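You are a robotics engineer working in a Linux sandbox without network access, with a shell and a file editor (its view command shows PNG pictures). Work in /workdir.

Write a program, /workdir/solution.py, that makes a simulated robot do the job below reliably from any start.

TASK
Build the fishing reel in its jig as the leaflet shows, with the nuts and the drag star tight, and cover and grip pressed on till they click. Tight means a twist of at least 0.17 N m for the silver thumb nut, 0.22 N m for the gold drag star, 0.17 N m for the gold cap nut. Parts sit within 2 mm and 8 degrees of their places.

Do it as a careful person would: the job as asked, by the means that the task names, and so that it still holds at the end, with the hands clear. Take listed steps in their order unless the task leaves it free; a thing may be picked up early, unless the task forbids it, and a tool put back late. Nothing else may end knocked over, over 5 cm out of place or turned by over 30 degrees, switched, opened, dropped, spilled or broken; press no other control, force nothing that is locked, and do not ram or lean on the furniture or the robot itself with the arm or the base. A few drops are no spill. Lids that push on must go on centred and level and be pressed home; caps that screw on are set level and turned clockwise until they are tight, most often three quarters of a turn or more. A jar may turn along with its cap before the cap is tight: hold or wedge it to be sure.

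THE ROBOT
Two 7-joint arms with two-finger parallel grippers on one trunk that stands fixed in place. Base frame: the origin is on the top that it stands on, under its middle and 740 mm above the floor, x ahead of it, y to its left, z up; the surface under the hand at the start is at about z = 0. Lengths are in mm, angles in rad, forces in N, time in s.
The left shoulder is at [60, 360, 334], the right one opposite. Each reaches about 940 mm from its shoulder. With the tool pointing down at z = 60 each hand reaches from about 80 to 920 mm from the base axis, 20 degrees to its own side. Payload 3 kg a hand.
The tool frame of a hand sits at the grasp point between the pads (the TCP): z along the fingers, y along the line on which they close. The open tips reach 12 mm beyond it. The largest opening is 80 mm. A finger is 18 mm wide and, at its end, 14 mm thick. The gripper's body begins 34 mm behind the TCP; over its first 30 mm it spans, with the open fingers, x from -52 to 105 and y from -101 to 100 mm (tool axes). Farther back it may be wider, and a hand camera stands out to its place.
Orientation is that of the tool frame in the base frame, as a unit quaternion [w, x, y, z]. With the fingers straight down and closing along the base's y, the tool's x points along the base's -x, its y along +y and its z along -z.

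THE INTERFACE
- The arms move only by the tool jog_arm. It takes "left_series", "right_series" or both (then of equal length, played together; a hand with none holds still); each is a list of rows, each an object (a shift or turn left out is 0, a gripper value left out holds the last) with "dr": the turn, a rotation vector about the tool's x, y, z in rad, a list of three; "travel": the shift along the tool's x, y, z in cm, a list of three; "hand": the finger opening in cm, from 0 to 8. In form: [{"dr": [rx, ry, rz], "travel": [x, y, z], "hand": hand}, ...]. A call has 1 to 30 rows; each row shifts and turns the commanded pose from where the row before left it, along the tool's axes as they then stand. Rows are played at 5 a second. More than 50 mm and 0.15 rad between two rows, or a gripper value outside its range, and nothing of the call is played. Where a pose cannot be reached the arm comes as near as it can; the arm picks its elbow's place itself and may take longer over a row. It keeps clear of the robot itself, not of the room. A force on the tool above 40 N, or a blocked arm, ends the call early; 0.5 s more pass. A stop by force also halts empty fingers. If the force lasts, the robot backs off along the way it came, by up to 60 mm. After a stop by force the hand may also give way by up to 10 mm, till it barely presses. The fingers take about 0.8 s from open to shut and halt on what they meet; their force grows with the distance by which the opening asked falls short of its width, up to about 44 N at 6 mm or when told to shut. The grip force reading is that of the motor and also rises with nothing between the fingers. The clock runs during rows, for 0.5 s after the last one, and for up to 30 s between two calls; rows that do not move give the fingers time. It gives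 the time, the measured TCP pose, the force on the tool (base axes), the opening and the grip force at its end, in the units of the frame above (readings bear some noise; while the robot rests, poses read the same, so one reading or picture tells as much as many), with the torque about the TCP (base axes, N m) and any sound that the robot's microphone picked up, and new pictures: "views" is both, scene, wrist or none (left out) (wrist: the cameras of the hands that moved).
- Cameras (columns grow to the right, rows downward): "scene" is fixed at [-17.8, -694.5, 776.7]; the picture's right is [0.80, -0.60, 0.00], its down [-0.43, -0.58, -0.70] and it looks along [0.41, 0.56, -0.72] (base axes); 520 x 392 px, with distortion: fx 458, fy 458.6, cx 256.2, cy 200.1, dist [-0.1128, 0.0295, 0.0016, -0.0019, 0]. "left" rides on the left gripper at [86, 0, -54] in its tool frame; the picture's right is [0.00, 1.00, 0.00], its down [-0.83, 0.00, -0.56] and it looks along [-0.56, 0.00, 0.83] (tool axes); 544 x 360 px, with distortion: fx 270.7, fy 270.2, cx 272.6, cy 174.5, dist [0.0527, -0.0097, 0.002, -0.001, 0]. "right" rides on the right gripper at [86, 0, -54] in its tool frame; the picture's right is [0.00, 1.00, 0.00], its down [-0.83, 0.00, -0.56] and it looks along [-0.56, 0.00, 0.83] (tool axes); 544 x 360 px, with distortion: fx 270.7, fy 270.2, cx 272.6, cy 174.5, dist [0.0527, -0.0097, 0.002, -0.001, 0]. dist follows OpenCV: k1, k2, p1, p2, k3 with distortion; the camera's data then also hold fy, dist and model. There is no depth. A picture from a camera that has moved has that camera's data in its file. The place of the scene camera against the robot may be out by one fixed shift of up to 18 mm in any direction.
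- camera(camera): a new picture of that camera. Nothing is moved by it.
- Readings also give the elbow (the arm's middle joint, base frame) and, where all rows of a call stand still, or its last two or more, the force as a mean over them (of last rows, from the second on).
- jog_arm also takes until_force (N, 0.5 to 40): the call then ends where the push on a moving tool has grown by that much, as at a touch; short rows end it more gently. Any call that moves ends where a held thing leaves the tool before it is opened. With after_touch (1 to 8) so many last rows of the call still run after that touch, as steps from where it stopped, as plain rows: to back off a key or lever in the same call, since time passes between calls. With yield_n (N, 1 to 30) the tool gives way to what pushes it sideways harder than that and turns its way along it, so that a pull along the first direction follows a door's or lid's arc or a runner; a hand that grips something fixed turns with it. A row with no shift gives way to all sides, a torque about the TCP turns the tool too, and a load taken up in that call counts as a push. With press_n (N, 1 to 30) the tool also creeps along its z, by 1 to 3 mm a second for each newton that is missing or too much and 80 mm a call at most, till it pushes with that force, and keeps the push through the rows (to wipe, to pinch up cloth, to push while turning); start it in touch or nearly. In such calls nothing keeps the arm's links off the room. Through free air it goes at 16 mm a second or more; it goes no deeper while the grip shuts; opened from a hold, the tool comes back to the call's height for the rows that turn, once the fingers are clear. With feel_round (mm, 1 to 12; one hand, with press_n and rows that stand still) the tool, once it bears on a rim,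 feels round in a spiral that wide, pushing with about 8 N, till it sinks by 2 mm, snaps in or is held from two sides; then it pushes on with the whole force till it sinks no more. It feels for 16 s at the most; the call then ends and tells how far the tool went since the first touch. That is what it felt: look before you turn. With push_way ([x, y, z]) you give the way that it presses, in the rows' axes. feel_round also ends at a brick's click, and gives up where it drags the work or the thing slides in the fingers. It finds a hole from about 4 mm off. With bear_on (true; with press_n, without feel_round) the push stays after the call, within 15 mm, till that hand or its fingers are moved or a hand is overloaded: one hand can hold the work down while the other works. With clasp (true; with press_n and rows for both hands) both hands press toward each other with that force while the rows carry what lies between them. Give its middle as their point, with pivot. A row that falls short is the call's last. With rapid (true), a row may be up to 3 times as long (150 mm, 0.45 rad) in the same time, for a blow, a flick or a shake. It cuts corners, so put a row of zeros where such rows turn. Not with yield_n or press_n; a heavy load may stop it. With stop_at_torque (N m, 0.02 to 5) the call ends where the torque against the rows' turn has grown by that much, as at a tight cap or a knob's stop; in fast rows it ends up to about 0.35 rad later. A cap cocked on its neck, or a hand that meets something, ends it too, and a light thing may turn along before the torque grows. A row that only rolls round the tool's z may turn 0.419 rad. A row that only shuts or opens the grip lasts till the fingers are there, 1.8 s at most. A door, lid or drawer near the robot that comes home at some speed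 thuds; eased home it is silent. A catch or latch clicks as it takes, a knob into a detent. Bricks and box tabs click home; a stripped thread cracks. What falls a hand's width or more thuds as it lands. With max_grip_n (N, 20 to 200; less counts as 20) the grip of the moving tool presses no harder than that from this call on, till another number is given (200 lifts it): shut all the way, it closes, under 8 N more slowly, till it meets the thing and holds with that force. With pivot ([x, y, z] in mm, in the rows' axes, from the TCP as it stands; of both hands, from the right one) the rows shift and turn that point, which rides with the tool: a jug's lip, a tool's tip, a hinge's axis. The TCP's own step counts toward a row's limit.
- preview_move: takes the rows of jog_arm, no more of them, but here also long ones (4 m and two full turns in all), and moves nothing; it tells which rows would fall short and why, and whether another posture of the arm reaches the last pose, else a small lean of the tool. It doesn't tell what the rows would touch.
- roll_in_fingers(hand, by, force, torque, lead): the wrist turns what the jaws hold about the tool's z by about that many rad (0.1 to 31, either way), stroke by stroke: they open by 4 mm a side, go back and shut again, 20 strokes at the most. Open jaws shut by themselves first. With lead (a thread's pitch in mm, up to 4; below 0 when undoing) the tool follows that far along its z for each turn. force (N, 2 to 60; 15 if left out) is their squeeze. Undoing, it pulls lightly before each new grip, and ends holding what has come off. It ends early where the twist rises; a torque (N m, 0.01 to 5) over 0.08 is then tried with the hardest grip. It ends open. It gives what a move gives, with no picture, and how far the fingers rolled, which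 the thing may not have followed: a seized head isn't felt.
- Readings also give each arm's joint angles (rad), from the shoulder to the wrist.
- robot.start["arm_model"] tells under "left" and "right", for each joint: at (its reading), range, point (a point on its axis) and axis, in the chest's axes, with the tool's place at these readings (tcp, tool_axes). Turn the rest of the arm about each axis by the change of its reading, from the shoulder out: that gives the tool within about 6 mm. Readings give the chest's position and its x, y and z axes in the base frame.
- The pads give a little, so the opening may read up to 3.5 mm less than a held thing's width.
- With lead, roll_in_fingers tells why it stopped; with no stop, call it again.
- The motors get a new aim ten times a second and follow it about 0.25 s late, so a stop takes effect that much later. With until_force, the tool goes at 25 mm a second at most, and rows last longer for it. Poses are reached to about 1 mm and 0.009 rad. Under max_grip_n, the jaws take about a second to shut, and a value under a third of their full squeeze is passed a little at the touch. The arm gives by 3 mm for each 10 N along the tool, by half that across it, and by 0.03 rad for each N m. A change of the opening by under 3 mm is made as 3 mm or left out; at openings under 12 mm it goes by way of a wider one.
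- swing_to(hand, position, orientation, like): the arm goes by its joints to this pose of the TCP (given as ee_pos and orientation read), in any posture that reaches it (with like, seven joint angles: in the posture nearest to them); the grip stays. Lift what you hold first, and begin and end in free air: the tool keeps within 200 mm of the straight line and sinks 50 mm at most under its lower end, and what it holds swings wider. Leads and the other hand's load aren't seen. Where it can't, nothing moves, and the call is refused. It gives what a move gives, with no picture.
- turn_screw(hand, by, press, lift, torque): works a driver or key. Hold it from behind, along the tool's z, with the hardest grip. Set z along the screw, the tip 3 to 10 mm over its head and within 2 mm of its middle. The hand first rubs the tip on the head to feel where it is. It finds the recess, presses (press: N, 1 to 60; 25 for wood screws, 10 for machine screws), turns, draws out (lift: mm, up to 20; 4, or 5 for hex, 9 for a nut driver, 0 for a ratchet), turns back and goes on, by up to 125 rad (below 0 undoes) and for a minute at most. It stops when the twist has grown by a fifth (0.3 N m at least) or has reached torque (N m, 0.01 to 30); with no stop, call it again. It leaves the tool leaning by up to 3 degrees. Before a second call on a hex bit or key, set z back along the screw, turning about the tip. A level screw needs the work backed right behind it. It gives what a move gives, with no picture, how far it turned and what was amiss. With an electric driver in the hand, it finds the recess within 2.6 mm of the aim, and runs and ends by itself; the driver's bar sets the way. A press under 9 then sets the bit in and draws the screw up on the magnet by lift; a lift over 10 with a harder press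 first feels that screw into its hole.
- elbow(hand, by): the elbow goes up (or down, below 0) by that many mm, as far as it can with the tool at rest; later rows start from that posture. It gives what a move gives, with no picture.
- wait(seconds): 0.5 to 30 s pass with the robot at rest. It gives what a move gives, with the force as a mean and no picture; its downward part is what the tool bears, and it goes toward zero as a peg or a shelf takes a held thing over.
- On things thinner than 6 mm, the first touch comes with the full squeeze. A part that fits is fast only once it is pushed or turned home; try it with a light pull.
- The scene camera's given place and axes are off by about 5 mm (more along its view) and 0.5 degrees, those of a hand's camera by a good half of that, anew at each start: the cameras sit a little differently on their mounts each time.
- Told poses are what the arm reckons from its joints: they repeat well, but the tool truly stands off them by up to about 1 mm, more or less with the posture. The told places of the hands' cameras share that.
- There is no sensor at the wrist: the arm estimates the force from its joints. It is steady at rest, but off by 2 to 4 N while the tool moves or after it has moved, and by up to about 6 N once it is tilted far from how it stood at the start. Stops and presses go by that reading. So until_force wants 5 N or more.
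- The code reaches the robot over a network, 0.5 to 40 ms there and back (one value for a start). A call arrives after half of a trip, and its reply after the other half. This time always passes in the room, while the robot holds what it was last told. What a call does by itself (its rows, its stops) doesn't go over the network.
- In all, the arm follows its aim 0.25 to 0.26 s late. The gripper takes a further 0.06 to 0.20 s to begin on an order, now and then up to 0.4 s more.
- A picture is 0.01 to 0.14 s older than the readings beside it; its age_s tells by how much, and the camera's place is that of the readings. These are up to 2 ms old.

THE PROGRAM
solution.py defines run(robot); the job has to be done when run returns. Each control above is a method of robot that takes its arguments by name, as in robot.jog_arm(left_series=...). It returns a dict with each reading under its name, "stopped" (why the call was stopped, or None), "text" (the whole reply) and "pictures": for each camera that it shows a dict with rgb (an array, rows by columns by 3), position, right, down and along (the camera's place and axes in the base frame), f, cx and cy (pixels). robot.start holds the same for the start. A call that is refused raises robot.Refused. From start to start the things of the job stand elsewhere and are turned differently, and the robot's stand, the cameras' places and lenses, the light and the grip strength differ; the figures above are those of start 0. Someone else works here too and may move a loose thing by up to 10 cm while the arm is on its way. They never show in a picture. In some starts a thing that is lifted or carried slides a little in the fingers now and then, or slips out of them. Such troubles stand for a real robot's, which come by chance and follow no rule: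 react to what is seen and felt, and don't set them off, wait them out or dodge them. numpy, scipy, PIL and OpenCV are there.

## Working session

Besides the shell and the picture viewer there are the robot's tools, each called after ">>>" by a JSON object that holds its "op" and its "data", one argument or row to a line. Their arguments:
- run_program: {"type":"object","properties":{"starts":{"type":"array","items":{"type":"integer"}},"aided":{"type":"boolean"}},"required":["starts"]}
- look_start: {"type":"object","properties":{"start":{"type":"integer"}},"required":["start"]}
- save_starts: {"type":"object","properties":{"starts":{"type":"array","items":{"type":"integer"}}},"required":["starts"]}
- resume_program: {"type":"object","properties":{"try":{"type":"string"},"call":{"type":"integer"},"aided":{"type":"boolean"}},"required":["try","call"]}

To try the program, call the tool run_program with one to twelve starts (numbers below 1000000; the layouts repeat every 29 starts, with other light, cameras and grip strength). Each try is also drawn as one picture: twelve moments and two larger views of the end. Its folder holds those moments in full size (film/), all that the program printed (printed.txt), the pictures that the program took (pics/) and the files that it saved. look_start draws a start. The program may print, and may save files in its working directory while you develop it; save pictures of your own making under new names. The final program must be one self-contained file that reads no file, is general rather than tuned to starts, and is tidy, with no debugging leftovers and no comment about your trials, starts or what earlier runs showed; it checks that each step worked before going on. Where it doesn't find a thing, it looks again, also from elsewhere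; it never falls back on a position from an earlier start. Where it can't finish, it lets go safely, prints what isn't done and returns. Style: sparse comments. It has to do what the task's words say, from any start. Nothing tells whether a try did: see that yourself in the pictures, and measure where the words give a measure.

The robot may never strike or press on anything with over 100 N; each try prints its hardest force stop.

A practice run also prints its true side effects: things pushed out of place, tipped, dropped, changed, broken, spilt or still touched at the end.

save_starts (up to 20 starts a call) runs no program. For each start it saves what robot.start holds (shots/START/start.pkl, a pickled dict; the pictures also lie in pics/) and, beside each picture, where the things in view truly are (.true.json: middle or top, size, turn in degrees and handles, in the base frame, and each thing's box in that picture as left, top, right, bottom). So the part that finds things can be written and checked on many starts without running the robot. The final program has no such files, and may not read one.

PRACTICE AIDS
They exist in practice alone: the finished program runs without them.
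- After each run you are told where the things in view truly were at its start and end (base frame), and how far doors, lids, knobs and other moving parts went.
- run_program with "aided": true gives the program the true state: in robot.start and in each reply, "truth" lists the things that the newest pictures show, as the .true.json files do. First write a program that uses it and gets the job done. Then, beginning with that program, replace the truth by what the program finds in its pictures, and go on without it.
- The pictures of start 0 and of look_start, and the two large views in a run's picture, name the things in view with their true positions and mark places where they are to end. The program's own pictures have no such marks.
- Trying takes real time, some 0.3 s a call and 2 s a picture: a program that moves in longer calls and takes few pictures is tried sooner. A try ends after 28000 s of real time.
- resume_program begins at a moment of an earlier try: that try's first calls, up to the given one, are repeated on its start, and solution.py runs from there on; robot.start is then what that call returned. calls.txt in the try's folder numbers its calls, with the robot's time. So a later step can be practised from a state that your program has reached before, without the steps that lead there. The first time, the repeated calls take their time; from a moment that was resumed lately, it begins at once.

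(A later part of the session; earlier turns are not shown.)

```bash
cd /workdir/dev; cat geo.py shape.py parts.py
```

```text
from functools import cache, cached_property, reduce
from itertools import product

import cv2
import numpy as np
from scipy import ndimage
from scipy.sparse.csgraph import dijkstra
from scipy.spatial import ConvexHull, cKDTree
from scipy.spatial.transform import Rotation

X, Y, Z = np.eye(3)
DOWN = np.diag([-1.0, 1.0, -1.0])
deg = np.radians


def unit(v):
    return v / np.maximum(np.linalg.norm(v, axis=-1, keepdims=True), 1e-9)


def wrap(a, period=2 * np.pi):
    return (a + period / 2) % period - period / 2


def skew(v):
    return np.array([[0, -v[2], v[1]], [v[2], 0, -v[0]], [-v[1], v[0], 0]])


def turn(v):
    return Rotation.from_rotvec(np.array(v, float)).as_matrix()


def rotvec(rot):
    return Rotation.from_matrix(rot).as_rotvec()


def align(a, b):
    """The smallest turn that takes the direction a to b."""
    axis = np.cross(a, b)
    angle = np.arctan2(np.linalg.norm(axis), np.dot(a, b))
    return turn(unit(axis if axis.any() else np.cross(a, [0.6, 0.8, 0.1])) * angle)


def pose(place=(0, 0, 0), rot=np.eye(3)):
    t = np.eye(4)
    t[:3, :3], t[:3, 3] = rot, place
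    return t


def spin(angle):
    return pose(rot=turn(Z * angle))


def inv(t):
    return np.linalg.inv(t)


def apply(t, points):
    return points @ t[:3, :3].T + t[:3, 3]


def shifted(t, by):
    return pose(t[:3, 3] + by, t[:3, :3])


def tilt_of(t):
    return np.arccos(np.clip(t[2, 2], -1, 1))


def yaw_of(t):
    return np.arctan2(t[1, 0] - t[0, 1], t[0, 0] + t[1, 1])
GOLD, SILVER, BLACK, BRAID, WOOD, MAT = range(6)
SKETCH = 90
OUTLOOKS = np.array([[np.sqrt(1 - z * z) * np.cos(2.39996 * i), np.sqrt(1 - z * z) * np.sin(2.39996 * i), z]
                     for i, z in enumerate(np.linspace(-1, 1, 240))])


def circle(r, x=0.0, y=0.0):
    a = np.linspace(0, 2 * np.pi, int(np.clip(4 * r, 20, 120)), endpoint=False)
    return np.c_[x + r * np.cos(a), y + r * np.sin(a)]


def oblong(dx, dy, x=0.0, y=0.0):
    return np.array([[-dx, -dy], [dx, -dy], [dx, dy], [-dx, dy]]) / 2 + [x, y]


def hull(*outlines):
    return cv2.convexHull(np.vstack(outlines).astype(np.float32))[:, 0].astype(float)


def prism(material, outline, foot, top):
    return material, outline, np.array([[0.0, foot], [0.0, top]])


def lathe(material, *profile, at=(0.0, 0.0)):
    """A turned body from (radius, height) pairs, bottom first."""
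    widest = max(r for r, _ in profile)
    return material, circle(widest, *at), np.array(profile, float) - [widest, 0]


def rod(material, radius, foot, top, at=(0.0, 0.0)):
    return lathe(material, (radius, foot), (radius, top), at=at)


class Shape:
    """A body made of upright convex solids; one without a material cuts a hole."""

    def __init__(self, *solids, cell=0.5):
        self.solids, self.cell = solids, cell
        self.clouds = [np.vstack([np.c_[o + grow * unit(o - o.mean(0)), np.full(len(o), z)] for grow, z in profile[k:k + 2]])
                       for material, o, profile in solids if material is not None for k in range(len(profile) - 1)]
        corners = np.vstack(self.clouds)
        self.corners = corners[ConvexHull(corners).vertices]
        self.low, self.high = corners.min(0), corners.max(0)
        self.middle, self.radius = (self.low + self.high) / 2, np.linalg.norm(self.high - self.low) / 2
        self.origin = self.low - 2 * cell
        self.grid = np.full(np.ceil((self.high - self.low) / cell).astype(int) + 4, -1, np.int8)
        x, y, z = (self.origin[i] + (np.arange(n) + 0.5) * cell for i, n in enumerate(self.grid.shape))
        rows = []
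        for material, outline, profile in solids:
            sides = np.c_[np.roll(outline, -1, 0) - outline, np.zeros(len(outline))]
            normals = unit(np.cross(sides, Z))
            outside = reduce(np.maximum, ((x[:, None] - p[0]) * n[0] + (y - p[1]) * n[1] for p, n in zip(outline, normals)))
            grown = np.interp(z, profile[:, 1], profile[:, 0], -np.inf, -np.inf)
            self.grid[outside[..., None] < grown] = -1 if material is None else material
            rows += self.edges_of(outline, sides, normals, profile, -1 if material is None else 1)
        self.keep_open_edges(np.array(rows))
        self.sample_skin()
        self.sketches = {}

    def material(self, points):
        index = np.clip(((points - self.origin) / self.cell).astype(int), 0, np.array(self.grid.shape) - 1)
        return self.grid[index[..., 0], index[..., 1], index[..., 2]]

    def edges_of(self, outline, sides, normals, profile, sign):
        """Rows of point, tangent, the two faces' normals, sharpness and length."""
        def spread(length):
            n = max(1, round(length / (3 * self.cell)))
            return [((i + 0.5) / n, length / n) for i in range(n)]

        rises = np.diff(profile, axis=0)
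        slopes = np.vstack([[0, -1], unit(rises[:, ::-1] * [1, -1]), [0, 1]])
        rows, round_one = [], np.ptp(profile[:, 0]) > 0
        for start, side, normal, before in zip(np.c_[outline, 0 * outline[:, 0]], sides, normals, np.roll(normals, 1, 0)):
            faces, last = (sign * slopes @ [n, Z] for n in (normal, before))
            for k, level in enumerate(profile @ [normal, Z]):
                size = 1 + round_one * profile[k, 0] / (np.ptp(outline[:, 0]) / 2)
                rows += [[*(start + t * side + level), *unit(side), *faces[k], *faces[k + 1], 1, length * size]
                         for t, length in spread(np.linalg.norm(side))]
            for k in np.flatnonzero(rises[:, 1] > 0):
                foot, way = np.array([profile[k], rises[k]]) @ [unit(normal + before), Z]
                rows += [[*(start + foot + t * way), *unit(way), *faces[k + 1], *last[k + 1], normal @ before < 0.75, length]
                         for t, length in spread(np.linalg.norm(way))]
        return rows

    def keep_open_edges(self, rows):
        point, a, b, sharp = rows[:, :3], rows[:, 6:9].copy(), rows[:, 9:12].copy(), rows[:, 12] > 0
        lap = np.where(sharp, (a * b).sum(1), 0)[:, None]
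        a, b = (1.3 * self.cell * (p - lap * q) / (1 - lap ** 2) for p, q in ((a, b), (b, a)))
        around = np.array([self.material(point + i * a + j * b) for i in (-1, 1) for j in (-1, 1)])
        count = (around >= 0).sum(0)
        for which, odd_one, flip in ((3, around[1] < 0, 6), (3, around[2] < 0, 9), (1, around[1] >= 0, 9), (1, around[2] >= 0, 6)):
            rows[(count == which) & odd_one & sharp, flip:flip + 3] *= -1
        mixed = (count == 2) & (around.max(0) != np.where(around < 0, 9, around).min(0))
        keep = np.where(sharp, (count % 2 == 1) | mixed, (around[0] >= 0) & (around[3] < 0))
        self.point, self.tangent, self.face_a, self.face_b = np.split(rows[keep, :12], 4, 1)
        self.sharp, self.length, self.inner = sharp[keep], rows[keep, 13], (sharp & (count > 1))[keep]

    def sample_skin(self):
        solid = self.grid >= 0
        points = self.origin + (np.argwhere(solid & ~ndimage.binary_erosion(solid)) + 0.5) * self.cell
        spacing = max(1.5, self.cell * np.sqrt(len(points) / 1500))
        mixed = np.random.default_rng(0).permutation(len(points))
        _, keep, count = np.unique(points[mixed] // spacing, axis=0, return_index=True, return_counts=True)
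        self.skin, self.skin_area = points[mixed[keep]], count * self.cell ** 2
        offsets = np.argwhere(np.ones((5, 5, 5))) - 2
        self.skin_normal = unit((self.material(self.skin[:, None] + offsets * self.cell) < 0) @ offsets.astype(float))
        self.skin_material = self.material(self.skin)

    def hides(self, points, eye):
        """Whether the body stands between these points and the eye, all in its own frame."""
        way = unit(eye - points)
        with np.errstate(divide="ignore", invalid="ignore"):
            a, b = (self.low - points) / way, (self.high - points) / way
        near = np.maximum(np.nanmax(np.minimum(a, b), 1), 0)
        far = np.minimum(np.nanmin(np.maximum(a, b), 1), np.linalg.norm(eye - points, axis=1))
        hit = near < far
        if hit.any():
            steps = np.linspace(0, 1, int(np.clip((far - near)[hit].max() / 1.5, 3, 60)))
            along = near[hit, None] + (far - near)[hit, None] * steps
            hit[hit] = (self.material(points[hit, None] + along[..., None] * way[hit, None]) >= 0).any(1)
        return hit

    def seen_edges(self, eye):
        """The edge points in view, and which of them lie on an outline."""
        way = eye - self.point
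        a, b = (way * self.face_a).sum(1) > 0, (way * self.face_b).sum(1) > 0
        index = np.flatnonzero(np.where(self.inner, a & b, np.where(self.sharp, a | b, a != b)))
        off = self.point[index] + 1.6 * self.cell * unit(self.face_a[index] + self.face_b[index])
        index = index[~self.hides(off, eye)]
        return index, (a != b)[index]

    def seen_skin(self, eye):
        """The skin points in view, and the area that each one shows."""
        facing = (unit(eye - self.skin) * self.skin_normal).sum(1)
        index = np.flatnonzero(facing > 0.1)
        index = index[~self.hides(self.skin[index] + 2.5 * self.cell * self.skin_normal[index], eye)]
        return index, (facing * self.skin_area)[index]

    def sketch(self, outlook):
        """A few skin and edge points as seen from one of the outlooks: point, normal or tangent, material, weight."""
        if outlook not in self.sketches:
            eye, rows = self.middle + (250 + self.radius) * OUTLOOKS[outlook], []
            skin, area = self.seen_skin(eye)
            edges, outline = self.seen_edges(eye)
            length = self.length[edges] * np.linalg.norm(np.cross(self.tangent[edges], OUTLOOKS[outlook]), axis=1)
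            for table, weight in ((np.c_[self.skin, self.skin_normal, self.skin_material][skin], area),
                                  (np.c_[self.point, self.tangent, self.length][edges], length * (1.5 + 1.5 * outline))):
                picks = np.searchsorted(np.cumsum(weight), (np.arange(SKETCH) + 0.5) / SKETCH * weight.sum())
                rows.append(np.c_[table[picks], np.full(SKETCH, weight.sum() / SKETCH)])
            self.sketches[outlook] = np.vstack(rows).astype(np.float32)
        return self.sketches[outlook]
WALLS_FROM_JIG, WALLS_AT_WORST = np.array([415.0, 600.0]), np.array([630.0, 590.0])


def polar(r, angle):
    return r * np.cos(deg(angle)), r * np.sin(deg(angle))


LONG_RODS, SHORT_RODS = [polar(44, 110), polar(44, -110)], [polar(44, 30), polar(44, -30)]
SHAFT, PIN, TUBES = (-25.0, 0.0), (62.0, 0.0), [(0.0, 22.0), (0.0, -22.0)]
STAR_ARMS = [hull(circle(3.6, 9, 0), circle(4.3, 22.7, 0)) @ turn(Z * a)[:2, :2].T for a in deg(np.arange(0, 360, 72))]


def bore(top, at=(0.0, 0.0)):
    return lathe(None, (4.6, 0), (3.1, 1.5), (3.1, top - 1.5), (4.6, top), at=at)


SOLIDS = {
    "bush": [lathe(GOLD, (7.3, 0), (7.3, 6.2), (11, 6.2), (11, 15.7)), lathe(None, (3.3, 0), (3.3, 14), (5, 15.7))],
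    "spool": [lathe(SILVER, (3, 0), (3, 5.2), (35.5, 5.2), (35.5, 7.2), (28.7, 10.2), (28.7, 61.5), (35.5, 65), (35.5, 67)),
              rod(BRAID, 28.7, 10.2, 61.5), lathe(None, (28.3, 62.7), (34, 67)),
              lathe(SILVER, (7.2, 62.7), (7.2, 71.8), (3.1, 71.8), (3.1, 91.5))],
    "pillar": [rod(SILVER, 6.5, 0, 64), bore(64)],
    "foot": [*(rod(SILVER, 6.5, 0, 64, at) for at in TUBES), prism(SILVER, oblong(5, 44, 3), 20, 44),
             prism(SILVER, oblong(12, 20, 11), 24, 40), prism(SILVER, oblong(3.5, 91.5, 17.7), 23, 41),
             *(bore(64, at) for at in TUBES)],
    "head plate": [rod(BLACK, 52, 0, 9), rod(SILVER, 6, 9, 58, SHAFT), prism(SILVER, oblong(7.8, 5.8, *SHAFT), 58, 65.5),
                   rod(SILVER, 2.8, 65.5, 74.6, SHAFT), *(rod(None, 2.9, 0, 9, at) for at in LONG_RODS + SHORT_RODS + [(0, 0)])],
    "nut": [lathe(SILVER, (7, 0), (7, 4), (12.6, 4), (12.6, 14)), rod(None, 2.7, 0, 14)],
    "gear": [rod(GOLD, 17, 0, 10), rod(None, 6.2, 0, 10)],
    "pinion": [rod(SILVER, 6.7, 0, 12), rod(None, 3.2, 0, 12)],
    "black washer": [rod(BLACK, 15, 0, 2.5), rod(None, 6.1, 0, 2.5)],
    "steel washer": [rod(SILVER, 15, 0, 3), rod(None, 6.3, 0, 3)],
    "sleeve": [lathe(SILVER, (15, 0), (15, 2), (9, 2), (9, 17)), rod(None, 6, 0, 17)],
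    "cover": [prism(BLACK, hull(circle(21.4), circle(11.2, 25)), 0, 25), prism(None, hull(circle(19), circle(9, 25)), 0, 22),
              rod(None, 9.4, 0, 25)],
    "star": [rod(GOLD, 10.4, 0, 11.7), *(prism(GOLD, arm, 2, 10.7) for arm in STAR_ARMS), rod(None, 5.8, 0, 12)],
    "crank": [prism(SILVER, hull(circle(9, -15), circle(9, *PIN)), 0, 8), prism(None, oblong(8.3, 6.3), 0, 8),
              rod(SILVER, 2.8, 8, 29.5, PIN)],
    "cap": [lathe(GOLD, (12.4, 0), (12.4, 10.3), (9.2, 14)), rod(None, 3, 0, 10)],
    "grip": [lathe(BLACK, (7.5, 0), (7.5, 5), (11, 5), (13.4, 8), (13.4, 28), (9.4, 32)), rod(None, 3.1, 0, 24)],
    "jig": [prism(WOOD, hull(*(circle(6, x, y) for x in (-66.5, 66.5) for y in (-66.5, 66.5))), 0, 18),
            rod(BLACK, 51.8, 18, 27), rod(None, 7.8, 20, 27), *(rod(SILVER, 2.7, 27, 110, at) for at in LONG_RODS),
            *(rod(SILVER, 2.7, 27, 97.5, at) for at in SHORT_RODS),
            *(rod(SILVER, 6.1, 18, 24.3, polar(59, a)) for a in (45, 135, 225, 315))],
    "left board": [prism(WOOD, oblong(220, 320), 0, 10), prism(WOOD, oblong(9, 18, -62, 100), 10, 33),
                   rod(WOOD, 10, 10, 18, (-71, -126)), rod(WOOD, 11, 10, 27, (58, 111)),
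                   *(rod(WOOD, 2.8, 10, 22, at) for at in ((-71, -61), (-71, -6), (-78, 78), (-78, 122)))],
    "right board": [prism(WOOD, oblong(220, 320), 0, 10), *(prism(WOOD, oblong(26, 8, 70, y), 10, 20) for y in (-100, -63)),
                    *(lathe(WOOD, (10, 10), (10, 18), (5.5, 18), (5.5, 20), at=(-5, y)) for y in (125, 55, -15)),
                    rod(WOOD, 3, 10, 16, (-76, 126))],
    "post": [rod(BLACK, 58, 0, 60), prism(BLACK, oblong(150, 56, 5), 60, 90), prism(BLACK, oblong(90, 56, -65), 90, 400)],
    "leaflet": [*(prism(SILVER, oblong(15, 420, 7 + z / 2), z, z + 10) for z in range(0, 265, 10)),
                prism(SILVER, oblong(193, 420, 96), 0, 3)],
}


@cache
def shape_of(kind):
    coarse = {"post": 3.0, "leaflet": 2.5, "left board": 1.0, "right board": 1.0}
    return Shape(*SOLIDS[kind], cell=coarse.get(kind, 0.5))
```

```bash
cd /workdir/dev; cat view.py match.py hand.py
```

```text
def sample(image, pixels, how=cv2.INTER_LINEAR):
    return cv2.remap(image, pixels.astype(np.float32), None, how, borderMode=cv2.BORDER_REPLICATE)


def blur(image, sigma):
    return cv2.GaussianBlur(image.astype(np.float32), (0, 0), sigma)


def above(value, level, width):
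    return np.clip((value - level) / (2 * width) + 0.5, 0, 1)


def white_of(picture):
    """The camera's colour cast, read from the open grey fingers in the picture's corners."""
    corners = np.log(blur(picture["rgb"], 1.5) + 6)[-25:, np.r_[:60, -60:0]].reshape(-1, 3)
    grey = corners[corners.mean(1) >= np.median(corners.mean(1))].mean(0)
    return np.exp(np.clip(grey - grey.mean(), -0.12, 0.12)).astype(np.float32)


class View:
    """One picture of a hand camera."""

    def __init__(self, picture, hand, tool, gap, mount, white):
        self.hand, self.tool, self.gap, self.mount = hand, tool, gap, mount
        self.rgb = picture["rgb"] / white
        self.size = np.array(self.rgb.shape[1::-1])
        self.focal = np.array([picture["f"], picture.get("fy", picture["f"])])
        self.centre = np.array([picture["cx"], picture["cy"]])
        self.dist = np.array(picture.get("dist", np.zeros(5)), float)
        axes = Rotation.from_matrix(np.c_[picture["right"], picture["down"], picture["along"]]).as_matrix()
        self.told = pose(picture["position"], axes)
        self.tone = np.log(blur(self.rgb, 0.6) + 14) @ np.float32([[0.33, 1.3, 0.6], [0.34, -1.3, 0.6], [0.33, 0, -1.2]])
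        self.free = np.ones(self.rgb.shape[:2], np.uint8)

    @property
    def frame(self):
        return self.told @ self.mount

    @property
    def eye(self):
        return self.frame[:3, 3]

    def project(self, points):
        return self.pixels(apply(inv(self.frame), points))

    def pixels(self, p):
        depth = np.maximum(p[..., 2], 1e-3)
        x, y = np.clip(p[..., 0] / depth, -1.5, 1.5), np.clip(p[..., 1] / depth, -1.5, 1.5)
        k1, k2, p1, p2, k3 = self.dist.tolist()
        r = x * x + y * y
        radial = 1 + r * (k1 + r * (k2 + r * k3))
        bent = [x * radial + 2 * p1 * x * y + p2 * (r + 2 * x * x), y * radial + 2 * p2 * x * y + p1 * (r + 2 * y * y)]
        return np.stack(bent, -1) * self.focal.astype(p.dtype) + self.centre.astype(p.dtype)

    def rays(self, pixels):
        plain = (np.reshape(pixels, (-1, 1, 2)).astype(float) - self.centre) / self.focal
        plain = cv2.undistortPoints(plain, np.eye(3), self.dist)[:, 0]
        return unit(np.c_[plain, np.ones(len(plain))]) @ self.frame[:3, :3].T

    def cells(self, pixels):
        """Row and column of each pixel; those outside the picture get its rim, which is never free."""
        index = np.clip(pixels + 0.5, 0, self.size - 1).astype(np.int32)
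        return index[..., 1], index[..., 0]

    def shows(self, points):
        return self.free[self.cells(self.project(points))] > 0

    def cover(self, mask, points, margin, value=0):
        """Paint the outline of a convex cloud of points."""
        p = apply(inv(self.frame), points)
        if (p[:, 2] > 1).any():
            p[:, 2] = np.maximum(p[:, 2], 1)
            outline = cv2.convexHull(np.round(np.clip(self.pixels(p), -900, 1500)).astype(np.int32))
            cv2.fillConvexPoly(mask, outline, value)
            if margin:
                cv2.polylines(mask, [outline], True, value, 2 * margin)

    def cover_thing(self, mask, thing, margin, value=0):
        for cloud in thing.shape.clouds:
            self.cover(mask, apply(thing.pose, cloud), margin, value)

    @cached_property
    def evidence(self):
        """Per pixel, from -100 to 100: each material facing up and facing aside, then edges of 8 slants."""
        light = np.log(blur(self.rgb, 0.6) + 8)
        red, blue, light = light[..., 0] - light[..., 1], light[..., 2] - light[..., 1], light.mean(2)
        mat = above(-red, 0.08, 0.03) * above(red, -0.45, 0.1) * above(blue, -0.3, 0.05)
        wood = above(red, 0.1, 0.03) * above(-blue, 0.2, 0.04) * above(blue, -0.6, 0.05)
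        ground = (mat + wood)[::4, ::4] + 1e-3
        level = blur(ground * (light - 0.33 * wood)[::4, ::4], 10) / blur(ground, 10)
        light = light - cv2.resize(level, self.size)
        grey = above(-np.hypot(red + 0.01, np.minimum(blue, np.maximum(blue - 0.08, 0))), -0.085, 0.035)
        bright, dark = above(light, 0.6, 0.15), above(-light, 0.75, 0.25)
        gold = above(red, -0.03, 0.05) * np.maximum(above(-blue, 0.6, 0.06), above(-blue, 0.17, 0.05) * above(light, 0.72, 0.08))
        braid = above(-red, 0.45, 0.1)
        silver = np.maximum(grey * above(light, 0.2, 0.15), bright * (1 - gold) * above(blue, -0.17, 0.04))
        black = np.maximum(grey * above(-light, -0.7, 0.15), 0.8 * dark * (1 - gold) * (1 - braid))
        plain = (mat + wood) * above(light - 0.33 * wood, -0.3, 0.15)
        maps = [2 * gold - 1, np.maximum(2 * gold - 1, 0.6 * dark - 0.6),
                2 * silver - 1, np.maximum(grey, silver) * 0.8 - 0.2 * plain - np.maximum(gold, braid),
                2 * black - 1, 2 * black - 1, 2 * braid - 1, np.maximum(2 * braid - 1, dark - 1),
                2 * wood - 1, np.maximum(2 * wood - 1, dark - 1), 2 * mat - 1, 2 * mat - 1]
        across, down = (cv2.Sobel(self.tone, -1, i, 1 - i, scale=0.125) for i in (1, 0))
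        xx, xy, yy = ((a * b).sum(2) for a, b in ((across, across), (across, down), (down, down)))
        for angle in np.arange(8) * np.pi / 8:
            c, s = np.float32([np.cos(angle), np.sin(angle)])
            steep = np.sqrt(np.maximum(c * c * xx + 2 * c * s * xy + s * s * yy, 0))
            steep = np.maximum(steep - 1.2 * np.sqrt(np.maximum(xx + yy - steep ** 2, 0)) - 0.015, 0)
            maps.append(1.6 * blur(steep / (steep + 0.08), 0.6) - 0.35)
        return (100 * np.clip(np.dstack(maps), -1, 1)).astype(np.int8)

    def edge_offsets(self, pixels, normals, reach):
        """Distance along each normal to the likeliest edge, and how strong that edge is."""
        steps = np.arange(-reach - 1, reach + 1.1, 0.5)
        across = normals[:, ::-1] * [1, -1]
        line = pixels[:, None] + steps[:, None] * normals[:, None]
        profile = sum(sample(self.tone, line + s * across[:, None], cv2.INTER_CUBIC) for s in (-1, 0, 1)) / 3
        slope = np.linalg.norm(profile[:, 2:] - profile[:, :-2], axis=2)
        left, mid, right = slope[:, :-2], slope[:, 1:-1], slope[:, 2:]
        steps = steps[2:-2]
        merit = np.where((mid >= left) & (mid >= right), mid / (mid + 0.15), 0) * np.exp(-0.7 * (steps / reach) ** 2)
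        pick = np.arange(len(pixels)), merit.argmax(1)
        shift = 0.25 * (right[pick] - left[pick]) / np.maximum(2 * mid[pick] - left[pick] - right[pick], 1e-6)
        return steps[pick[1]] + np.clip(shift, -0.25, 0.25), mid[pick] * (merit[pick] > 0)
RANDOM = np.random.default_rng(1)


def match(shape, places, view):
    """For each place: the evidence that the picture gives, the most it could give, and how much is in free view."""
    local = (inv(view.frame) @ places).astype(np.float32)
    rot, shift = local[:, :3, :3], local[:, None, :3, 3]
    eyes = -(shift @ rot)[:, 0] - shape.middle
    outlooks, which = np.unique((eyes @ OUTLOOKS.T).argmax(1), return_inverse=True)
    rows = np.array([shape.sketch(o) for o in outlooks])[which]
    points = rows[..., :3] @ rot.mT + shift
    tip, way = points[:, SKETCH:], rows[:, SKETCH:, 3:6] @ rot.mT
    way = way[..., :2] * tip[..., 2:] - tip[..., :2] * way[..., 2:]
    slant = np.round(np.arctan2(way[..., 0], -way[..., 1]) * (8 / np.pi)).astype(int) % 8
    aside = (rows[:, :SKETCH, 3:6] @ places[:, 2, :3, None].astype(np.float32))[..., 0] < 0.55
    layer = np.hstack([2 * rows[:, :SKETCH, 6].astype(int) + aside, 12 + slant])
    row, column = view.cells(view.pixels(points))
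    weight = rows[..., 7] * view.free[row, column]
    best = np.where(layer == 2 * SILVER + 1, 0.3, 1)
    return (weight * view.evidence[row, column, layer]).sum(1) / 100, (weight * best).sum(1), weight.sum(1) / rows[..., 7].sum(1)


def gain(shape, places, views):
    return sum(match(shape, places, view)[0] for view in views) / max(len(views), 1)


def jolted(places, centre, spread, count):
    """Random neighbours of each place, turned about its own centre."""
    places = np.repeat(places, count, 0)
    noise = RANDOM.normal(size=(len(places), 6)) * spread * RANDOM.uniform(0.2, 1.3, (len(places), 1))
    centres = places[:, :3, :3] @ centre + places[:, :3, 3]
    places[:, :3, :3] = turn(noise[:, 3:]) @ places[:, :3, :3]
    places[:, :3, 3] = centres + noise[:, :3] - places[:, :3, :3] @ centre
    return places


def climb(score, places, centre, spread, rounds=9, keep=8):
    """The best place that a narrowing random search finds near the given ones, and its score."""
    scores = score(places)
    for scale in np.geomspace(1, 0.12, rounds):
        best = np.argsort(-scores)[:keep]
        fresh = jolted(places[best], centre, scale * np.array(spread), 100 // len(best))
        places, scores = np.vstack([places[best], fresh]), np.r_[scores[best], score(fresh)]
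    return places[scores.argmax()], scores.max()


def edge_terms(shape, place, view, reach):
    """The model's edge points in view, their offsets to the picture's edges, weights, and pixels per mm of shift."""
    index = shape.seen_edges(apply(inv(place), view.eye))[0]
    index = index[view.shows(apply(place, shape.point[index]))]
    points = apply(place, shape.point[index])
    if not len(index):
        return points, np.zeros(0), np.zeros(0), points
    pixels = view.project(points)
    slopes = np.stack([view.project(points + 0.01 * axis) - pixels for axis in (X, Y, Z)], 1) / 0.01
    along = (shape.tangent[index] @ place[:3, :3].T)[:, None] @ slopes
    normals = unit(along[:, 0])[:, ::-1] * [1, -1]
    offsets, strength = view.edge_offsets(pixels, normals, reach)
    span = np.minimum(shape.length[index] * np.linalg.norm(along[:, 0], axis=1) / 2, 1)
    weights = span * strength / (strength + 0.12) / (1 + (offsets / (0.25 * reach + 0.1)) ** 2)
    return points, offsets, weights, (slopes @ normals[..., None])[..., 0]


def refine(shape, place, views, spread, reaches=(4, 3, 2, 1.5, 1.5), slack=0.3, mount_spread=None):
    """Fit the model's edges to the pictures; each picture may be off by the slack, and the camera's mount may move."""
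    slack, spread = np.broadcast_to(slack, len(views)), np.array(spread, float)
    free = np.r_[spread, np.zeros(6) if mount_spread is None else mount_spread, np.repeat(slack, 3)]
    stiffness, moved = 1 / np.maximum(free, 1e-6) ** 2, np.zeros(len(free))
    for reach in reaches:
        normal, pull, centre = np.diag(stiffness), -stiffness * moved, apply(place, shape.middle)
        for k, view in enumerate(views):
            own = slice(12 + 3 * k, 15 + 3 * k)
            points, offsets, weights, slope = edge_terms(shape, shifted(place, moved[own]), view, reach)
            jac = np.zeros((len(points), len(free)))
            jac[:, :3] = jac[:, own] = slope
            jac[:, 3:6] = np.cross(points - centre, slope)
            jac[:, 6:9], jac[:, 9:12] = (-v @ view.frame[:3, :3] for v in (slope, np.cross(points - view.eye, slope)))
            normal += jac.T @ (jac * weights[:, None])
            pull += jac.T @ (weights * offsets)
        step = np.linalg.solve(normal, pull)
        moved += step
        place = pose(centre + step[:3], turn(step[3:6])) @ pose(-centre) @ place
        if mount_spread is not None:
            views[0].mount[:] = views[0].mount @ pose(step[6:9], turn(step[9:12]))
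    return place
CAMERA, CAMERA_AXIS = np.array([86.0, 0, -54]), unit(np.array([-0.563, 0, 0.826]))
PAD_TIP, PAD_HEEL, PAD_HALF = 12.0, -8.0, 9.0

# Boxes in the tool frame: middle, half sizes, pitch. A finger's y counts from its pad.
BODY_BOXES = [((0, 0, -48), (18.5, 103, 14), 0), ((0, 0, -90), (24, 104, 28), 0), ((-40, 0, -64), (13, 16.5, 19), 0),
              ((93, 0, -67), (13, 13, 13), -0.6), ((55, 0, -86), (33, 5, 5), -0.35), ((0, 22, -143), (46, 70, 28), 0)]
FINGER_BOXES = [((0, 7.8, 2.1), (9.2, 7.8, 10.1), 0), ((0, 15, -14), (10, 7, 6), 0), ((0, 19, -27), (10.5, 7, 7), 0)]
CORNERS = np.argwhere(np.ones((2, 2, 2))) * 2.0 - 1


def box_distance(points, boxes):
    least = np.full(points.shape[:-1], np.inf, np.float32)
    for middle, half, pitch in boxes:
        x, y, z = (points[..., i] - np.float32(middle[i]) for i in range(3))
        if pitch:
            c, s = np.float32([np.cos(pitch), np.sin(pitch)])
            x, z = c * x - s * z, s * x + c * z
        x, y, z = (np.abs(v) - np.float32(h) for v, h in zip((x, y, z), half))
        outside = np.sqrt(np.maximum(x, 0) ** 2 + np.maximum(y, 0) ** 2 + np.maximum(z, 0) ** 2)
        least = np.minimum(least, outside + np.minimum(np.maximum(np.maximum(x, y), z), 0))
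    return least


def hand_distance(points, gap, fingers=FINGER_BOXES):
    """Distance of points in the tool frame from the hand."""
    beside = points.copy()
    beside[..., 1] = np.abs(points[..., 1]) - gap / 2
    return np.minimum(box_distance(points, BODY_BOXES), box_distance(beside, fingers))


def hand_corners(gap):
    """Corners of the hand's boxes, and the extra room each one wants."""
    body, finger = (np.vstack([CORNERS * half @ turn(Y * pitch).T + middle for middle, half, pitch in boxes])
                    for boxes in (BODY_BOXES, FINGER_BOXES))
    finger = finger + Y * gap / 2
    return np.vstack([body, finger, finger * [1, -1, 1]]), np.r_[np.full(len(body), 1.5), np.zeros(2 * len(finger))]


def into_tools(tools, points):
    return ((points - tools[:, None, :3, 3]) @ tools[:, :3, :3]).astype(np.float32)


def from_tools(tools, points):
    return points @ tools[:, :3, :3].mT + tools[:, None, :3, 3]


def link_balls(chain, q):
    """The arm as balls: the first 6 stand with the base, then come upper arm, elbow, forearm and wrist."""
    tool, p, a = chain.forward(q)
    shoulder, elbow, wrist = p[:, 0], p[:, 3], p[:, 4]
    foot, bend = shoulder * [1, 1, 0], wrist + unit(a[:, 4]) * ((elbow - wrist) * a[:, 4]).sum(1, keepdims=True)
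    balls = [(foot + [-10, 0, 30], 88), (foot + Z * 100, 75), (foot + Z * 175, 62), (foot + Z * 250, 68),
             (shoulder + 55 * a[:, 1], 66), (shoulder - 55 * a[:, 1], 66)]
    balls += [(shoulder + t * (p[:, 2] - shoulder), 64) for t in (0.35, 0.6, 0.85)]
    balls += [(elbow + s * a[:, 3], 62) for s in (-50, 50)]
    balls += [(wrist + t * (bend - wrist), 60) for t in (0.9, 0.7, 0.5, 0.3)]
    balls += [(wrist + s * a[:, 5], 54) for s in (-45, 45)]
    balls += [(tool[:, :3, 3] - d * tool[:, :3, 2], 48) for d in (185, 240)]
    return tool, np.stack([b[0] for b in balls], 1), np.array([b[1] for b in balls], float)


def view_poses(target, distances, slopes, headings):
    """Tool poses whose camera looks at the target, sloping from the vertical."""
    tools = []
    for distance, slope, heading in product(distances, slopes, headings):
        rot = turn(Z * deg(heading)) @ turn(Y * (np.arcsin(-CAMERA_AXIS[0]) - deg(slope))) @ DOWN
        tools.append(pose(target - rot @ (CAMERA + distance * CAMERA_AXIS), rot))
    return np.array(tools)
```

```bash
cd /workdir/dev; cat kin.py room.py arm.py scout.py
```

```text
class Chain:
    """Kinematics of one arm, for batches of postures."""

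    def __init__(self, model, chest_pos, chest_axes):
        axes = np.array(chest_axes, float)
        self.at = np.array(model["at"])
        self.low, self.high = np.array(model["range"]).T
        self.point = np.array(model["point"]) @ axes + chest_pos
        self.axis = unit(np.array(model["axis"]) @ axes)
        self.tool = pose(np.array(model["tcp"]) @ axes + chest_pos, (np.array(model["tool_axes"]) @ axes).T)

    def forward(self, q):
        """Tool poses, and the place and axis of each joint."""
        q = np.atleast_2d(q)
        rot, shift = np.tile(np.eye(3), (len(q), 1, 1)), np.zeros((len(q), 3))
        points, axes = [], []
        for j in range(7):
            points.append(rot @ self.point[j] + shift)
            axes.append(rot @ self.axis[j])
            k, a = skew(self.axis[j]), (q[:, j] - self.at[j])[:, None, None]
            rot = rot @ (np.eye(3) + np.sin(a) * k + (1 - np.cos(a)) * (k @ k))
            shift = points[-1] - rot @ self.point[j]
        tool = np.tile(np.eye(4), (len(q), 1, 1))
        tool[:, :3, :3] = rot @ self.tool[:3, :3]
        tool[:, :3, 3] = rot @ self.tool[:3, 3] + shift
        return tool, np.stack(points, 1), np.stack(axes, 1)

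    def slack(self, q):
        return np.minimum(q - self.low, self.high - q)

    def solve(self, goals, seed=None, swivel=None, rounds=45):
        """Postures for tool poses and their distance from the joint stops (below 0: out of reach)."""
        goals = np.reshape(goals, (-1, 4, 4))
        q = self.guess(goals, swivel) if seed is None else np.array(np.broadcast_to(seed, (len(goals), 7)))
        for i in range(rounds):
            tool, points, axes = self.forward(q)
            miss = np.hstack([(goals[:, :3, 3] - tool[:, :3, 3]) / 300, rotvec(goals[:, :3, :3] @ tool[:, :3, :3].mT)])
            jac = np.concatenate([np.cross(axes, tool[:, None, :3, 3] - points) / 300, axes], 2).mT
            ease = np.clip(self.slack(q) / 0.25, 0.02, 1)[:, :, None]
            inverse = ease * jac.mT @ np.linalg.inv(jac @ (ease * jac.mT) + 1e-4 * np.eye(6))
            wish = np.zeros_like(q)
            if i < rounds - 6:
                wish = 0.5 * (np.exp((self.low - q) / 0.2) - np.exp((q - self.high) / 0.2))
                if swivel is not None:
                    wish[:, 2] += 0.3 * (swivel - q[:, 2])
            step = wish + (inverse @ (miss - (jac @ wish[..., None])[..., 0])[..., None])[..., 0]
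            step /= np.maximum(1, np.abs(step).max(1, keepdims=True) / 0.35)
            q = np.clip(q + step, self.low, self.high)
        return q, np.where(np.linalg.norm(miss, axis=1) < 0.002, self.slack(q).min(1), -1)

    def guess(self, goals, swivel):
        reach = goals[:, :3, 3] - 200 * goals[:, :3, 2] - self.point[0]
        q = np.tile([0, -0.2, 0, 2.3, 0, 1.1, 0.0], (len(goals), 1))
        q[:, 0] = np.arctan2(reach[:, 1], np.maximum(reach[:, 0], 30)) * self.axis[0, 2] - 0.8 * swivel
        q[:, 2] = swivel
        tool, _, axes = self.forward(q)
        x, want = tool[:, :3, 0], goals[:, :3, 0]
        roll = np.arctan2((np.cross(x, want) * axes[:, 6]).sum(1), (x * want).sum(1))
        middle = (self.low[6] + self.high[6]) / 2
        q[:, 6] = np.clip(middle + wrap(roll - middle), self.low[6] + 0.1, self.high[6] - 0.1)
        return q
class Thing:
    def __init__(self, kind, place):
        self.kind, self.shape, self.pose = kind, shape_of(kind), place
        self.score, self.fitted = 0.0, False

    @property
    def middle(self):
        return apply(self.pose, self.shape.middle)

    @property
    def points(self):
        return apply(self.pose, self.shape.skin)


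class Room:
    """What is known to stand on the bench."""

    def __init__(self):
        self.jig = self.leaflet = None
        self.boards, self.parts = [], []
        self.post = Thing("post", pose())

    def things(self, without=()):
        return [t for t in (self.jig, self.leaflet, self.post, *self.boards, *self.parts) if t and t not in without]

    def floor(self, points, margin=0.0):
        """Height of the flat top under each point."""
        height = np.zeros(points.shape[:-1])
        for slab in filter(None, (*self.boards, self.jig)):
            outline, _, top, _ = slab.shape.prisms[0]
            over = (np.abs(apply(inv(slab.pose), points)[..., :2]) < outline.max(0) + margin).all(-1)
            height = np.where(over, np.maximum(height, top + slab.pose[2, 3]), height)
        return height

    def wall_distance(self, points):
        corner = self.jig.pose[:2, 3] + WALLS_FROM_JIG if self.jig else WALLS_AT_WORST
        return (corner - points[..., :2]).min(-1)

    def points(self, without=()):
        clouds = []
        for thing in self.things(without):
            slab = thing is self.jig or thing in self.boards
            clouds.append(thing.points[thing.shape.skin[:, 2] > thing.shape.prisms[0][2] + 1] if slab else thing.points)
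        return np.vstack(clouds)

    def hand_room(self, tools, gap, points, cap=25.0):
        """For each tool pose: the hand's distance from things and walls, and its height over the flat tops."""
        corners, extra = hand_corners(gap)
        corners = from_tools(tools, corners)
        over = (corners[..., 2] - self.floor(corners, 2.5) - extra).min(1)
        room = np.minimum(self.wall_distance(corners).min(1) - 3, cap)
        for i in range(0, len(tools), 24):
            box = corners[i:i + 24].reshape(-1, 3)
            near = points[((points > box.min(0) - cap) & (points < box.max(0) + cap)).all(1)]
            if len(near):
                room[i:i + 24] = np.minimum(room[i:i + 24], hand_distance(into_tools(tools[i:i + 24], near), gap).min(1))
        return room, over
class Trouble(Exception):
    """A step did not go as planned."""


class Arm:
    def __init__(self, robot, readings, hand, room):
        self.robot, self.readings, self.hand, self.room = robot, readings, hand, room
        self.side = 1 if hand == "left" else -1
        self.chain = Chain(readings["arm_model"][hand], np.array(readings["chest position"]), readings["chest axes"])
        self.aim = self.tool
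        self.mount = np.eye(4)
        self.other = self.load = self.load_pose = None
        rests = [pose([x, y * self.side, z], DOWN) for x, y, z in ((320, 360, 660), (390, 330, 380), (330, 40, 380))]
        self.rests = self.chain.solve(np.array(rests), swivel=0.0)[0]
        self.home = self.rests[0]

    def read(self, name):
        return np.array(self.readings[f"{self.hand}_{name}"])

    @property
    def tool(self):
        return pose(self.read("ee_pos"), Rotation.from_quat(self.read("orientation"), scalar_first=True).as_matrix())

    @property
    def joints(self):
        return self.read("joint angles")

    @property
    def gap(self):
        return float(self.read("finger_gap"))

    @property
    def parked(self):
        return np.abs(self.joints - self.home).max() < 0.15

    def call(self, name, **arguments):
        try:
            reply = getattr(self.robot, name)(**arguments)
        except self.robot.Refused as refusal:
            raise Trouble(f"{name} was refused: {refusal}") from None
        self.readings.update(reply)
        return reply

    def look(self):
        picture = self.call("camera", camera=self.hand)["pictures"][self.hand]
        return View(picture, self.hand, self.tool, self.gap, self.mount)

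    def rows_through(self, goals, step, twist):
        rows, at = [], self.aim
        for goal in goals:
            shift, rot = goal[:3, 3] - at[:3, 3], rotvec(at[:3, :3].T @ goal[:3, :3])
            n = int(max(1, np.ceil(np.linalg.norm(shift) / step), np.ceil(np.linalg.norm(rot) / twist)))
            rows += [{"dr": (rot / n).tolist(), "travel": (shift @ at[:3, :3] @ turn(rot * i / n) / n / 10).tolist()}
                     for i in range(n)]
            at = goal
        return rows

    def jog(self, *goals, step=30.0, twist=0.14, rest=0, **options):
        """Straight moves through the goals; the reply tells whether they were stopped."""
        rows = self.rows_through(goals, step, twist) + [{"travel": [0, 0, 0]}] * rest
        for i in range(0, len(rows), 30):
            reply = self.call("jog_arm", **{f"{self.hand}_series": rows[i:i + 30]}, **options)
            if reply["stopped"]:
                break
        self.aim = goals[-1]
        off = inv(self.aim) @ self.tool
        if reply["stopped"] or "press_n" in options or "yield_n" in options or np.linalg.norm(off[:3, 3]) > 8:
            self.aim = self.tool
        return reply

    def move(self, *goals, **options):
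        reply = self.jog(*goals, **options)
        if reply["stopped"] or np.linalg.norm(self.tool[:3, 3] - goals[-1][:3, 3]) > 4:
            raise Trouble(f"the {self.hand} arm did not get through: {reply['stopped'] or 'out of reach'}")

    def grip(self, gap, **options):
        return self.call("jog_arm", **{f"{self.hand}_series": [{"hand": float(np.clip(gap, 0, 80)) / 10}]}, **options)

    def link_room(self, q, beside):
        """Distance of the arm from the walls, the tall things, itself and the other arm."""
        tools, balls, radii = link_balls(self.chain, q)
        moving, size = balls[:, 6:], radii[6:]
        room = [(np.minimum(self.room.wall_distance(moving), moving[..., 2] - 10) - size).min(1) - 5]
        tall = self.room.points([self.load])
        tall = tall[tall[:, 2] > 40]
        room.append((cKDTree(tall).query(moving, distance_upper_bound=150)[0] - size).min(1))
        own = np.linalg.norm(balls[:, 13:, None] - balls[:, None, :7], axis=3) - radii[13:, None] - radii[:7]
        room.append(own.min((1, 2)))
        reach = hand_distance(into_tools(tools, balls[:, :15]), self.gap) - radii[:15]
        room.append(np.minimum(reach[:, :11].min(1), reach[:, 11:].min(1) + 12))
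        far_tool, far, far_radii = link_balls(self.other.chain, beside)
        far = np.vstack([far[0], apply(far_tool[0], np.array([[0, -65, -70], [0, 65, -70], [85, 0, -65], [0, 0, -20]]))])
        far_radii = np.r_[far_radii, 58, 58, 32, 55]
        room.append((np.linalg.norm(moving[:, :, None] - far, axis=3) - size[:, None] - far_radii).min((1, 2)) - 10)
        room.append((hand_distance(into_tools(tools, far), self.gap) - far_radii).min(1) - 10)
        return np.min(room, 0)

    def postures(self, goals, swivels=(0.0, 0.6, -0.6, 1.2, -1.2)):
        """A posture for each tool pose, and its cost (infinite where there is none)."""
        best, cost = np.zeros((len(goals), 7)), np.full(len(goals), np.inf)
        for swivel in swivels:
            todo = np.flatnonzero(cost > 0.3 + abs(swivel) / 2)
            if not len(todo):
                break
            q, slack = self.chain.solve(goals[todo], swivel=swivel)
            room = self.link_room(q, self.other.home)
            new = abs(swivel) / 2 + 6 * np.maximum(0, 0.25 - slack) + np.maximum(0, 25 - room) / 12
            new[(slack < 0.04) | (room < 2)] = np.inf
            better = new < cost[todo]
            best[todo[better]], cost[todo[better]] = q[better], new[better]
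        return best, cost

    def free_room(self, q, beside):
        tools = self.chain.forward(q)[0]
        points = self.room.points([self.load])
        room = np.minimum(np.minimum(*self.room.hand_room(tools, self.gap, points)), self.link_room(q, beside) + 8)
        if self.load:
            held = from_tools(tools @ self.load_pose, self.load.shape.skin[::4])
            room = np.minimum(room, cKDTree(points).query(held, distance_upper_bound=30)[0].min(1) - 2)
            room = np.minimum(room, np.minimum(held[..., 2] - self.room.floor(held, 3), self.room.wall_distance(held)).min(1))
        return room

    def route(self, goal):
        """Postures between which the arm can swing clear of everything, ending with the goal."""
        nodes = [self.joints, goal, *self.rests]
        for q in nodes[:2]:
            tool = self.chain.forward(q)[0][0]
            out = unit((tool[:3, 3] - self.chain.point[0]) * [1, 1, 0])
            lifted = [shifted(tool, up * Z + far * out) for up, far in product((50, 130, 230), (-50, 0, 60, 140))]
            lifted += [shifted(tool, -back * tool[:3, 2]) for back in (50, 130)]
            found, slack = self.chain.solve(np.array(lifted), q, rounds=25)
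            nodes += list(found[slack > 0.03])
        nodes = np.array(nodes)
        room = self.free_room(nodes, self.other.joints)
        keep = (room > 12) | (np.arange(len(nodes)) < 2)
        nodes, need = nodes[keep], np.minimum(room[keep] - 1.5, 15)
        length, checked = np.linalg.norm(nodes[:, None] - nodes, axis=2) + 0.6, set()
        while True:
            total, before = dijkstra(length, indices=0, return_predecessors=True)
            if np.isinf(total[1]):
                raise Trouble(f"the {self.hand} arm has no free way")
            path = [1]
            while path[0]:
                path.insert(0, before[path[0]])
            for a, b in set(zip(path, path[1:])) - checked:
                tools = self.chain.forward(nodes[[a, b]])[0]
                n = int(4 + np.linalg.norm(tools[0, :3, 3] - tools[1, :3, 3]) / 12 + np.abs(nodes[a] - nodes[b]).max() * 10)
                ends = np.minimum(np.arange(n)[:, None] * [1, -1] + [0, n - 1], 8) * 1.5 + need[[a, b]]
                between = self.free_room(np.linspace(nodes[a], nodes[b], n), self.other.joints)
                if (between < np.minimum(ends.min(1) - 1.5, 15)).any():
                    length[a, b] = length[b, a] = 0
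                    break
                checked.add((a, b))
            else:
                return nodes[path[1:]]

    def travel(self, q, tool=None):
        stops = []
        for node in self.route(q):
            last = stops[-1] if stops else self.joints
            n = int(np.ceil(np.abs(node - last)[:6].max() / 0.9 + 1e-6))
            stops += list(np.linspace(last, node, n + 1)[1:])
        for stop in stops:
            goal = self.chain.forward(stop)[0][0] if tool is None or stop is not stops[-1] else tool
            reply = self.call("swing_to", hand=self.hand, position=goal[:3, 3].tolist(), like=stop.tolist(),
                              orientation=Rotation.from_matrix(goal[:3, :3]).as_quat(scalar_first=True).tolist())
            self.aim = self.tool if reply["stopped"] else goal
            if reply["stopped"]:
                raise Trouble(f"the {self.hand} arm was stopped: {reply['stopped']}")

    def park(self):
        if not self.parked:
            self.travel(self.home)
class Scout:
    """Chooses where the hand cameras look from."""

    def __init__(self, arms, room):
        self.arms, self.room = arms, room

    def sees(self, arm, q, tools, points, screens):
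        """For each tool pose, which points its camera has in free view."""
        eyes = from_tools(tools, CAMERA[None])
        p = into_tools(tools, points) - CAMERA
        depth = p @ CAMERA_AXIS
        down = p @ np.cross(CAMERA_AXIS, Y)
        seen = (np.abs(p[..., 1]) < 0.9 * depth) & (down > -0.58 * depth) & (down < 0.24 * depth)
        _, own, radii = link_balls(arm.chain, q)
        far = link_balls(arm.other.chain, arm.other.home)[1][0]
        ways = unit(points - eyes)
        for ball, radius in [*zip(own[:, :11].swapaxes(0, 1), radii), *zip(far[:6], radii)]:
            to_ball = ball.reshape(-1, 1, 3) - eyes
            along = np.clip((to_ball * ways).sum(2), 0, np.linalg.norm(points - eyes, axis=2))
            seen &= np.linalg.norm(to_ball - along[..., None] * ways, axis=2) > radius
        for thing in screens:
            back = inv(thing.pose)
            for row, eye in zip(seen, eyes):
                row[row] = ~thing.shape.hides(apply(back, points[row]), apply(back, eye[0]))
        return seen

    def stances(self, arm, tools, swivels):
        """Those of the tool poses that the arm can take, with postures and costs."""
        q, cost = arm.postures(tools, swivels)
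        ok = np.isfinite(cost)
        if ok.any():
            ok[ok] = arm.free_room(q[ok], arm.other.home) > 12
        return tools[ok], q[ok], cost[ok], ok

    def bench_cells(self):
        cells = np.array(list(product(range(35, 630, 30), range(-540, 700, 30), [10.0])))
        keep = (self.room.wall_distance(cells) > 10) & (np.linalg.norm(cells[:, :2], axis=1) > 65)
        for arm in self.arms:
            keep &= np.linalg.norm((cells - arm.chain.point[0])[:, :2], axis=1) > 105
        beside = apply(inv(self.room.leaflet.pose), cells)
        return cells[keep & ((beside[:, 0] < -5) | (np.abs(beside[:, 1]) > 215))]

    def survey(self, times=2, offset=0.0):
        """Pictures that show each spot of the bench so many times."""
        cells, options, seen = self.bench_cells(), [], []
        for arm in self.arms:
            targets = product(np.arange(120, 560, 85) + offset, arm.side * (np.arange(-40, 560, 85) + offset), [0])
            tools = np.vstack([view_poses(t, [310], [3, 22], range(0, 360, 45)) for t in np.array(list(targets))])
            tools, q, cost, _ = self.stances(arm, tools, (0.0,))
            ways = from_tools(tools, CAMERA[None]) - cells
            clear = self.sees(arm, q, tools, cells, [self.room.leaflet, self.room.post])
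            seen.append(clear & (np.linalg.norm(ways, axis=2) < 430))
            options += zip([arm] * len(q), tools, q, cost)
        seen, costs = np.vstack(seen), np.array([o[3] for o in options])
        eyes = np.array([apply(o[1], CAMERA) for o in options])
        wanted, chosen = np.full(len(cells), times), []
        while True:
            gain = seen @ np.maximum(wanted, 0) ** 0.5 / (1 + costs / 3)
            best = gain.argmax()
            if gain[best] < 1.5:
                break
            chosen.append(options[best])
            wanted -= seen[best]
            seen[np.linalg.norm(eyes - eyes[best], axis=1) < 70] &= ~seen[best]
        views = []
        while chosen:
            arm, tool, q, _ = chosen.pop(int(np.argmin([np.linalg.norm(o[2] - o[0].joints) + 9 * o[0].side for o in chosen])))
            views += self.look_from(arm, tool, q)
        return views

    def look_from(self, arm, tool, q):
        try:
            arm.other.park()
            arm.travel(q, tool)
        except Trouble:
            return []
        return [arm.look()]

    def look_at(self, target, distance=150, earlier=(), slope=15, arms=None, without=()):
        """A close picture of the target, from another side than the earlier ones."""
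        target, options = np.array(target, float), []
        distances, slopes = distance + np.array([0, 40, 90, 170]), np.clip(slope + np.array([0, -14, 14]), 0, 55)
        tools = view_poses(target, distances, slopes, range(0, 360, 30))
        price = np.array([0.7 * i + 0.3 * (j > 0) for i, j, _ in product(range(4), range(3), range(12))])
        ways = unit(from_tools(tools, CAMERA[None])[:, 0] - target)
        for view in earlier:
            price += 6 * np.maximum(0, deg(45) - np.arccos(np.clip(ways @ unit(view.eye - target), -1, 1)))
        rim = target + np.vstack([12 * np.eye(3), -12 * np.eye(3)[:2]])
        screens = [t for t in self.room.things(without) if np.linalg.norm(t.middle - target) < 120 + t.shape.radius]
        for arm in arms or self.arms:
            free, q, cost, ok = self.stances(arm, tools, (0.0, 0.7, -0.7))
            if len(q):
                hidden = 1 - self.sees(arm, q, free, rim, screens).mean(1)
                cost += price[ok] + 6 * hidden + 0.15 * np.linalg.norm(q - arm.joints, axis=1)
                options += [(c + 0.4 * (not arm.other.parked), arm, t, p) for c, t, p in zip(cost, free, q)]
        for _, arm, tool, q in sorted(options, key=lambda o: o[0])[:4]:
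            for view in self.look_from(arm, tool, q):
                return [view]
        return []
```

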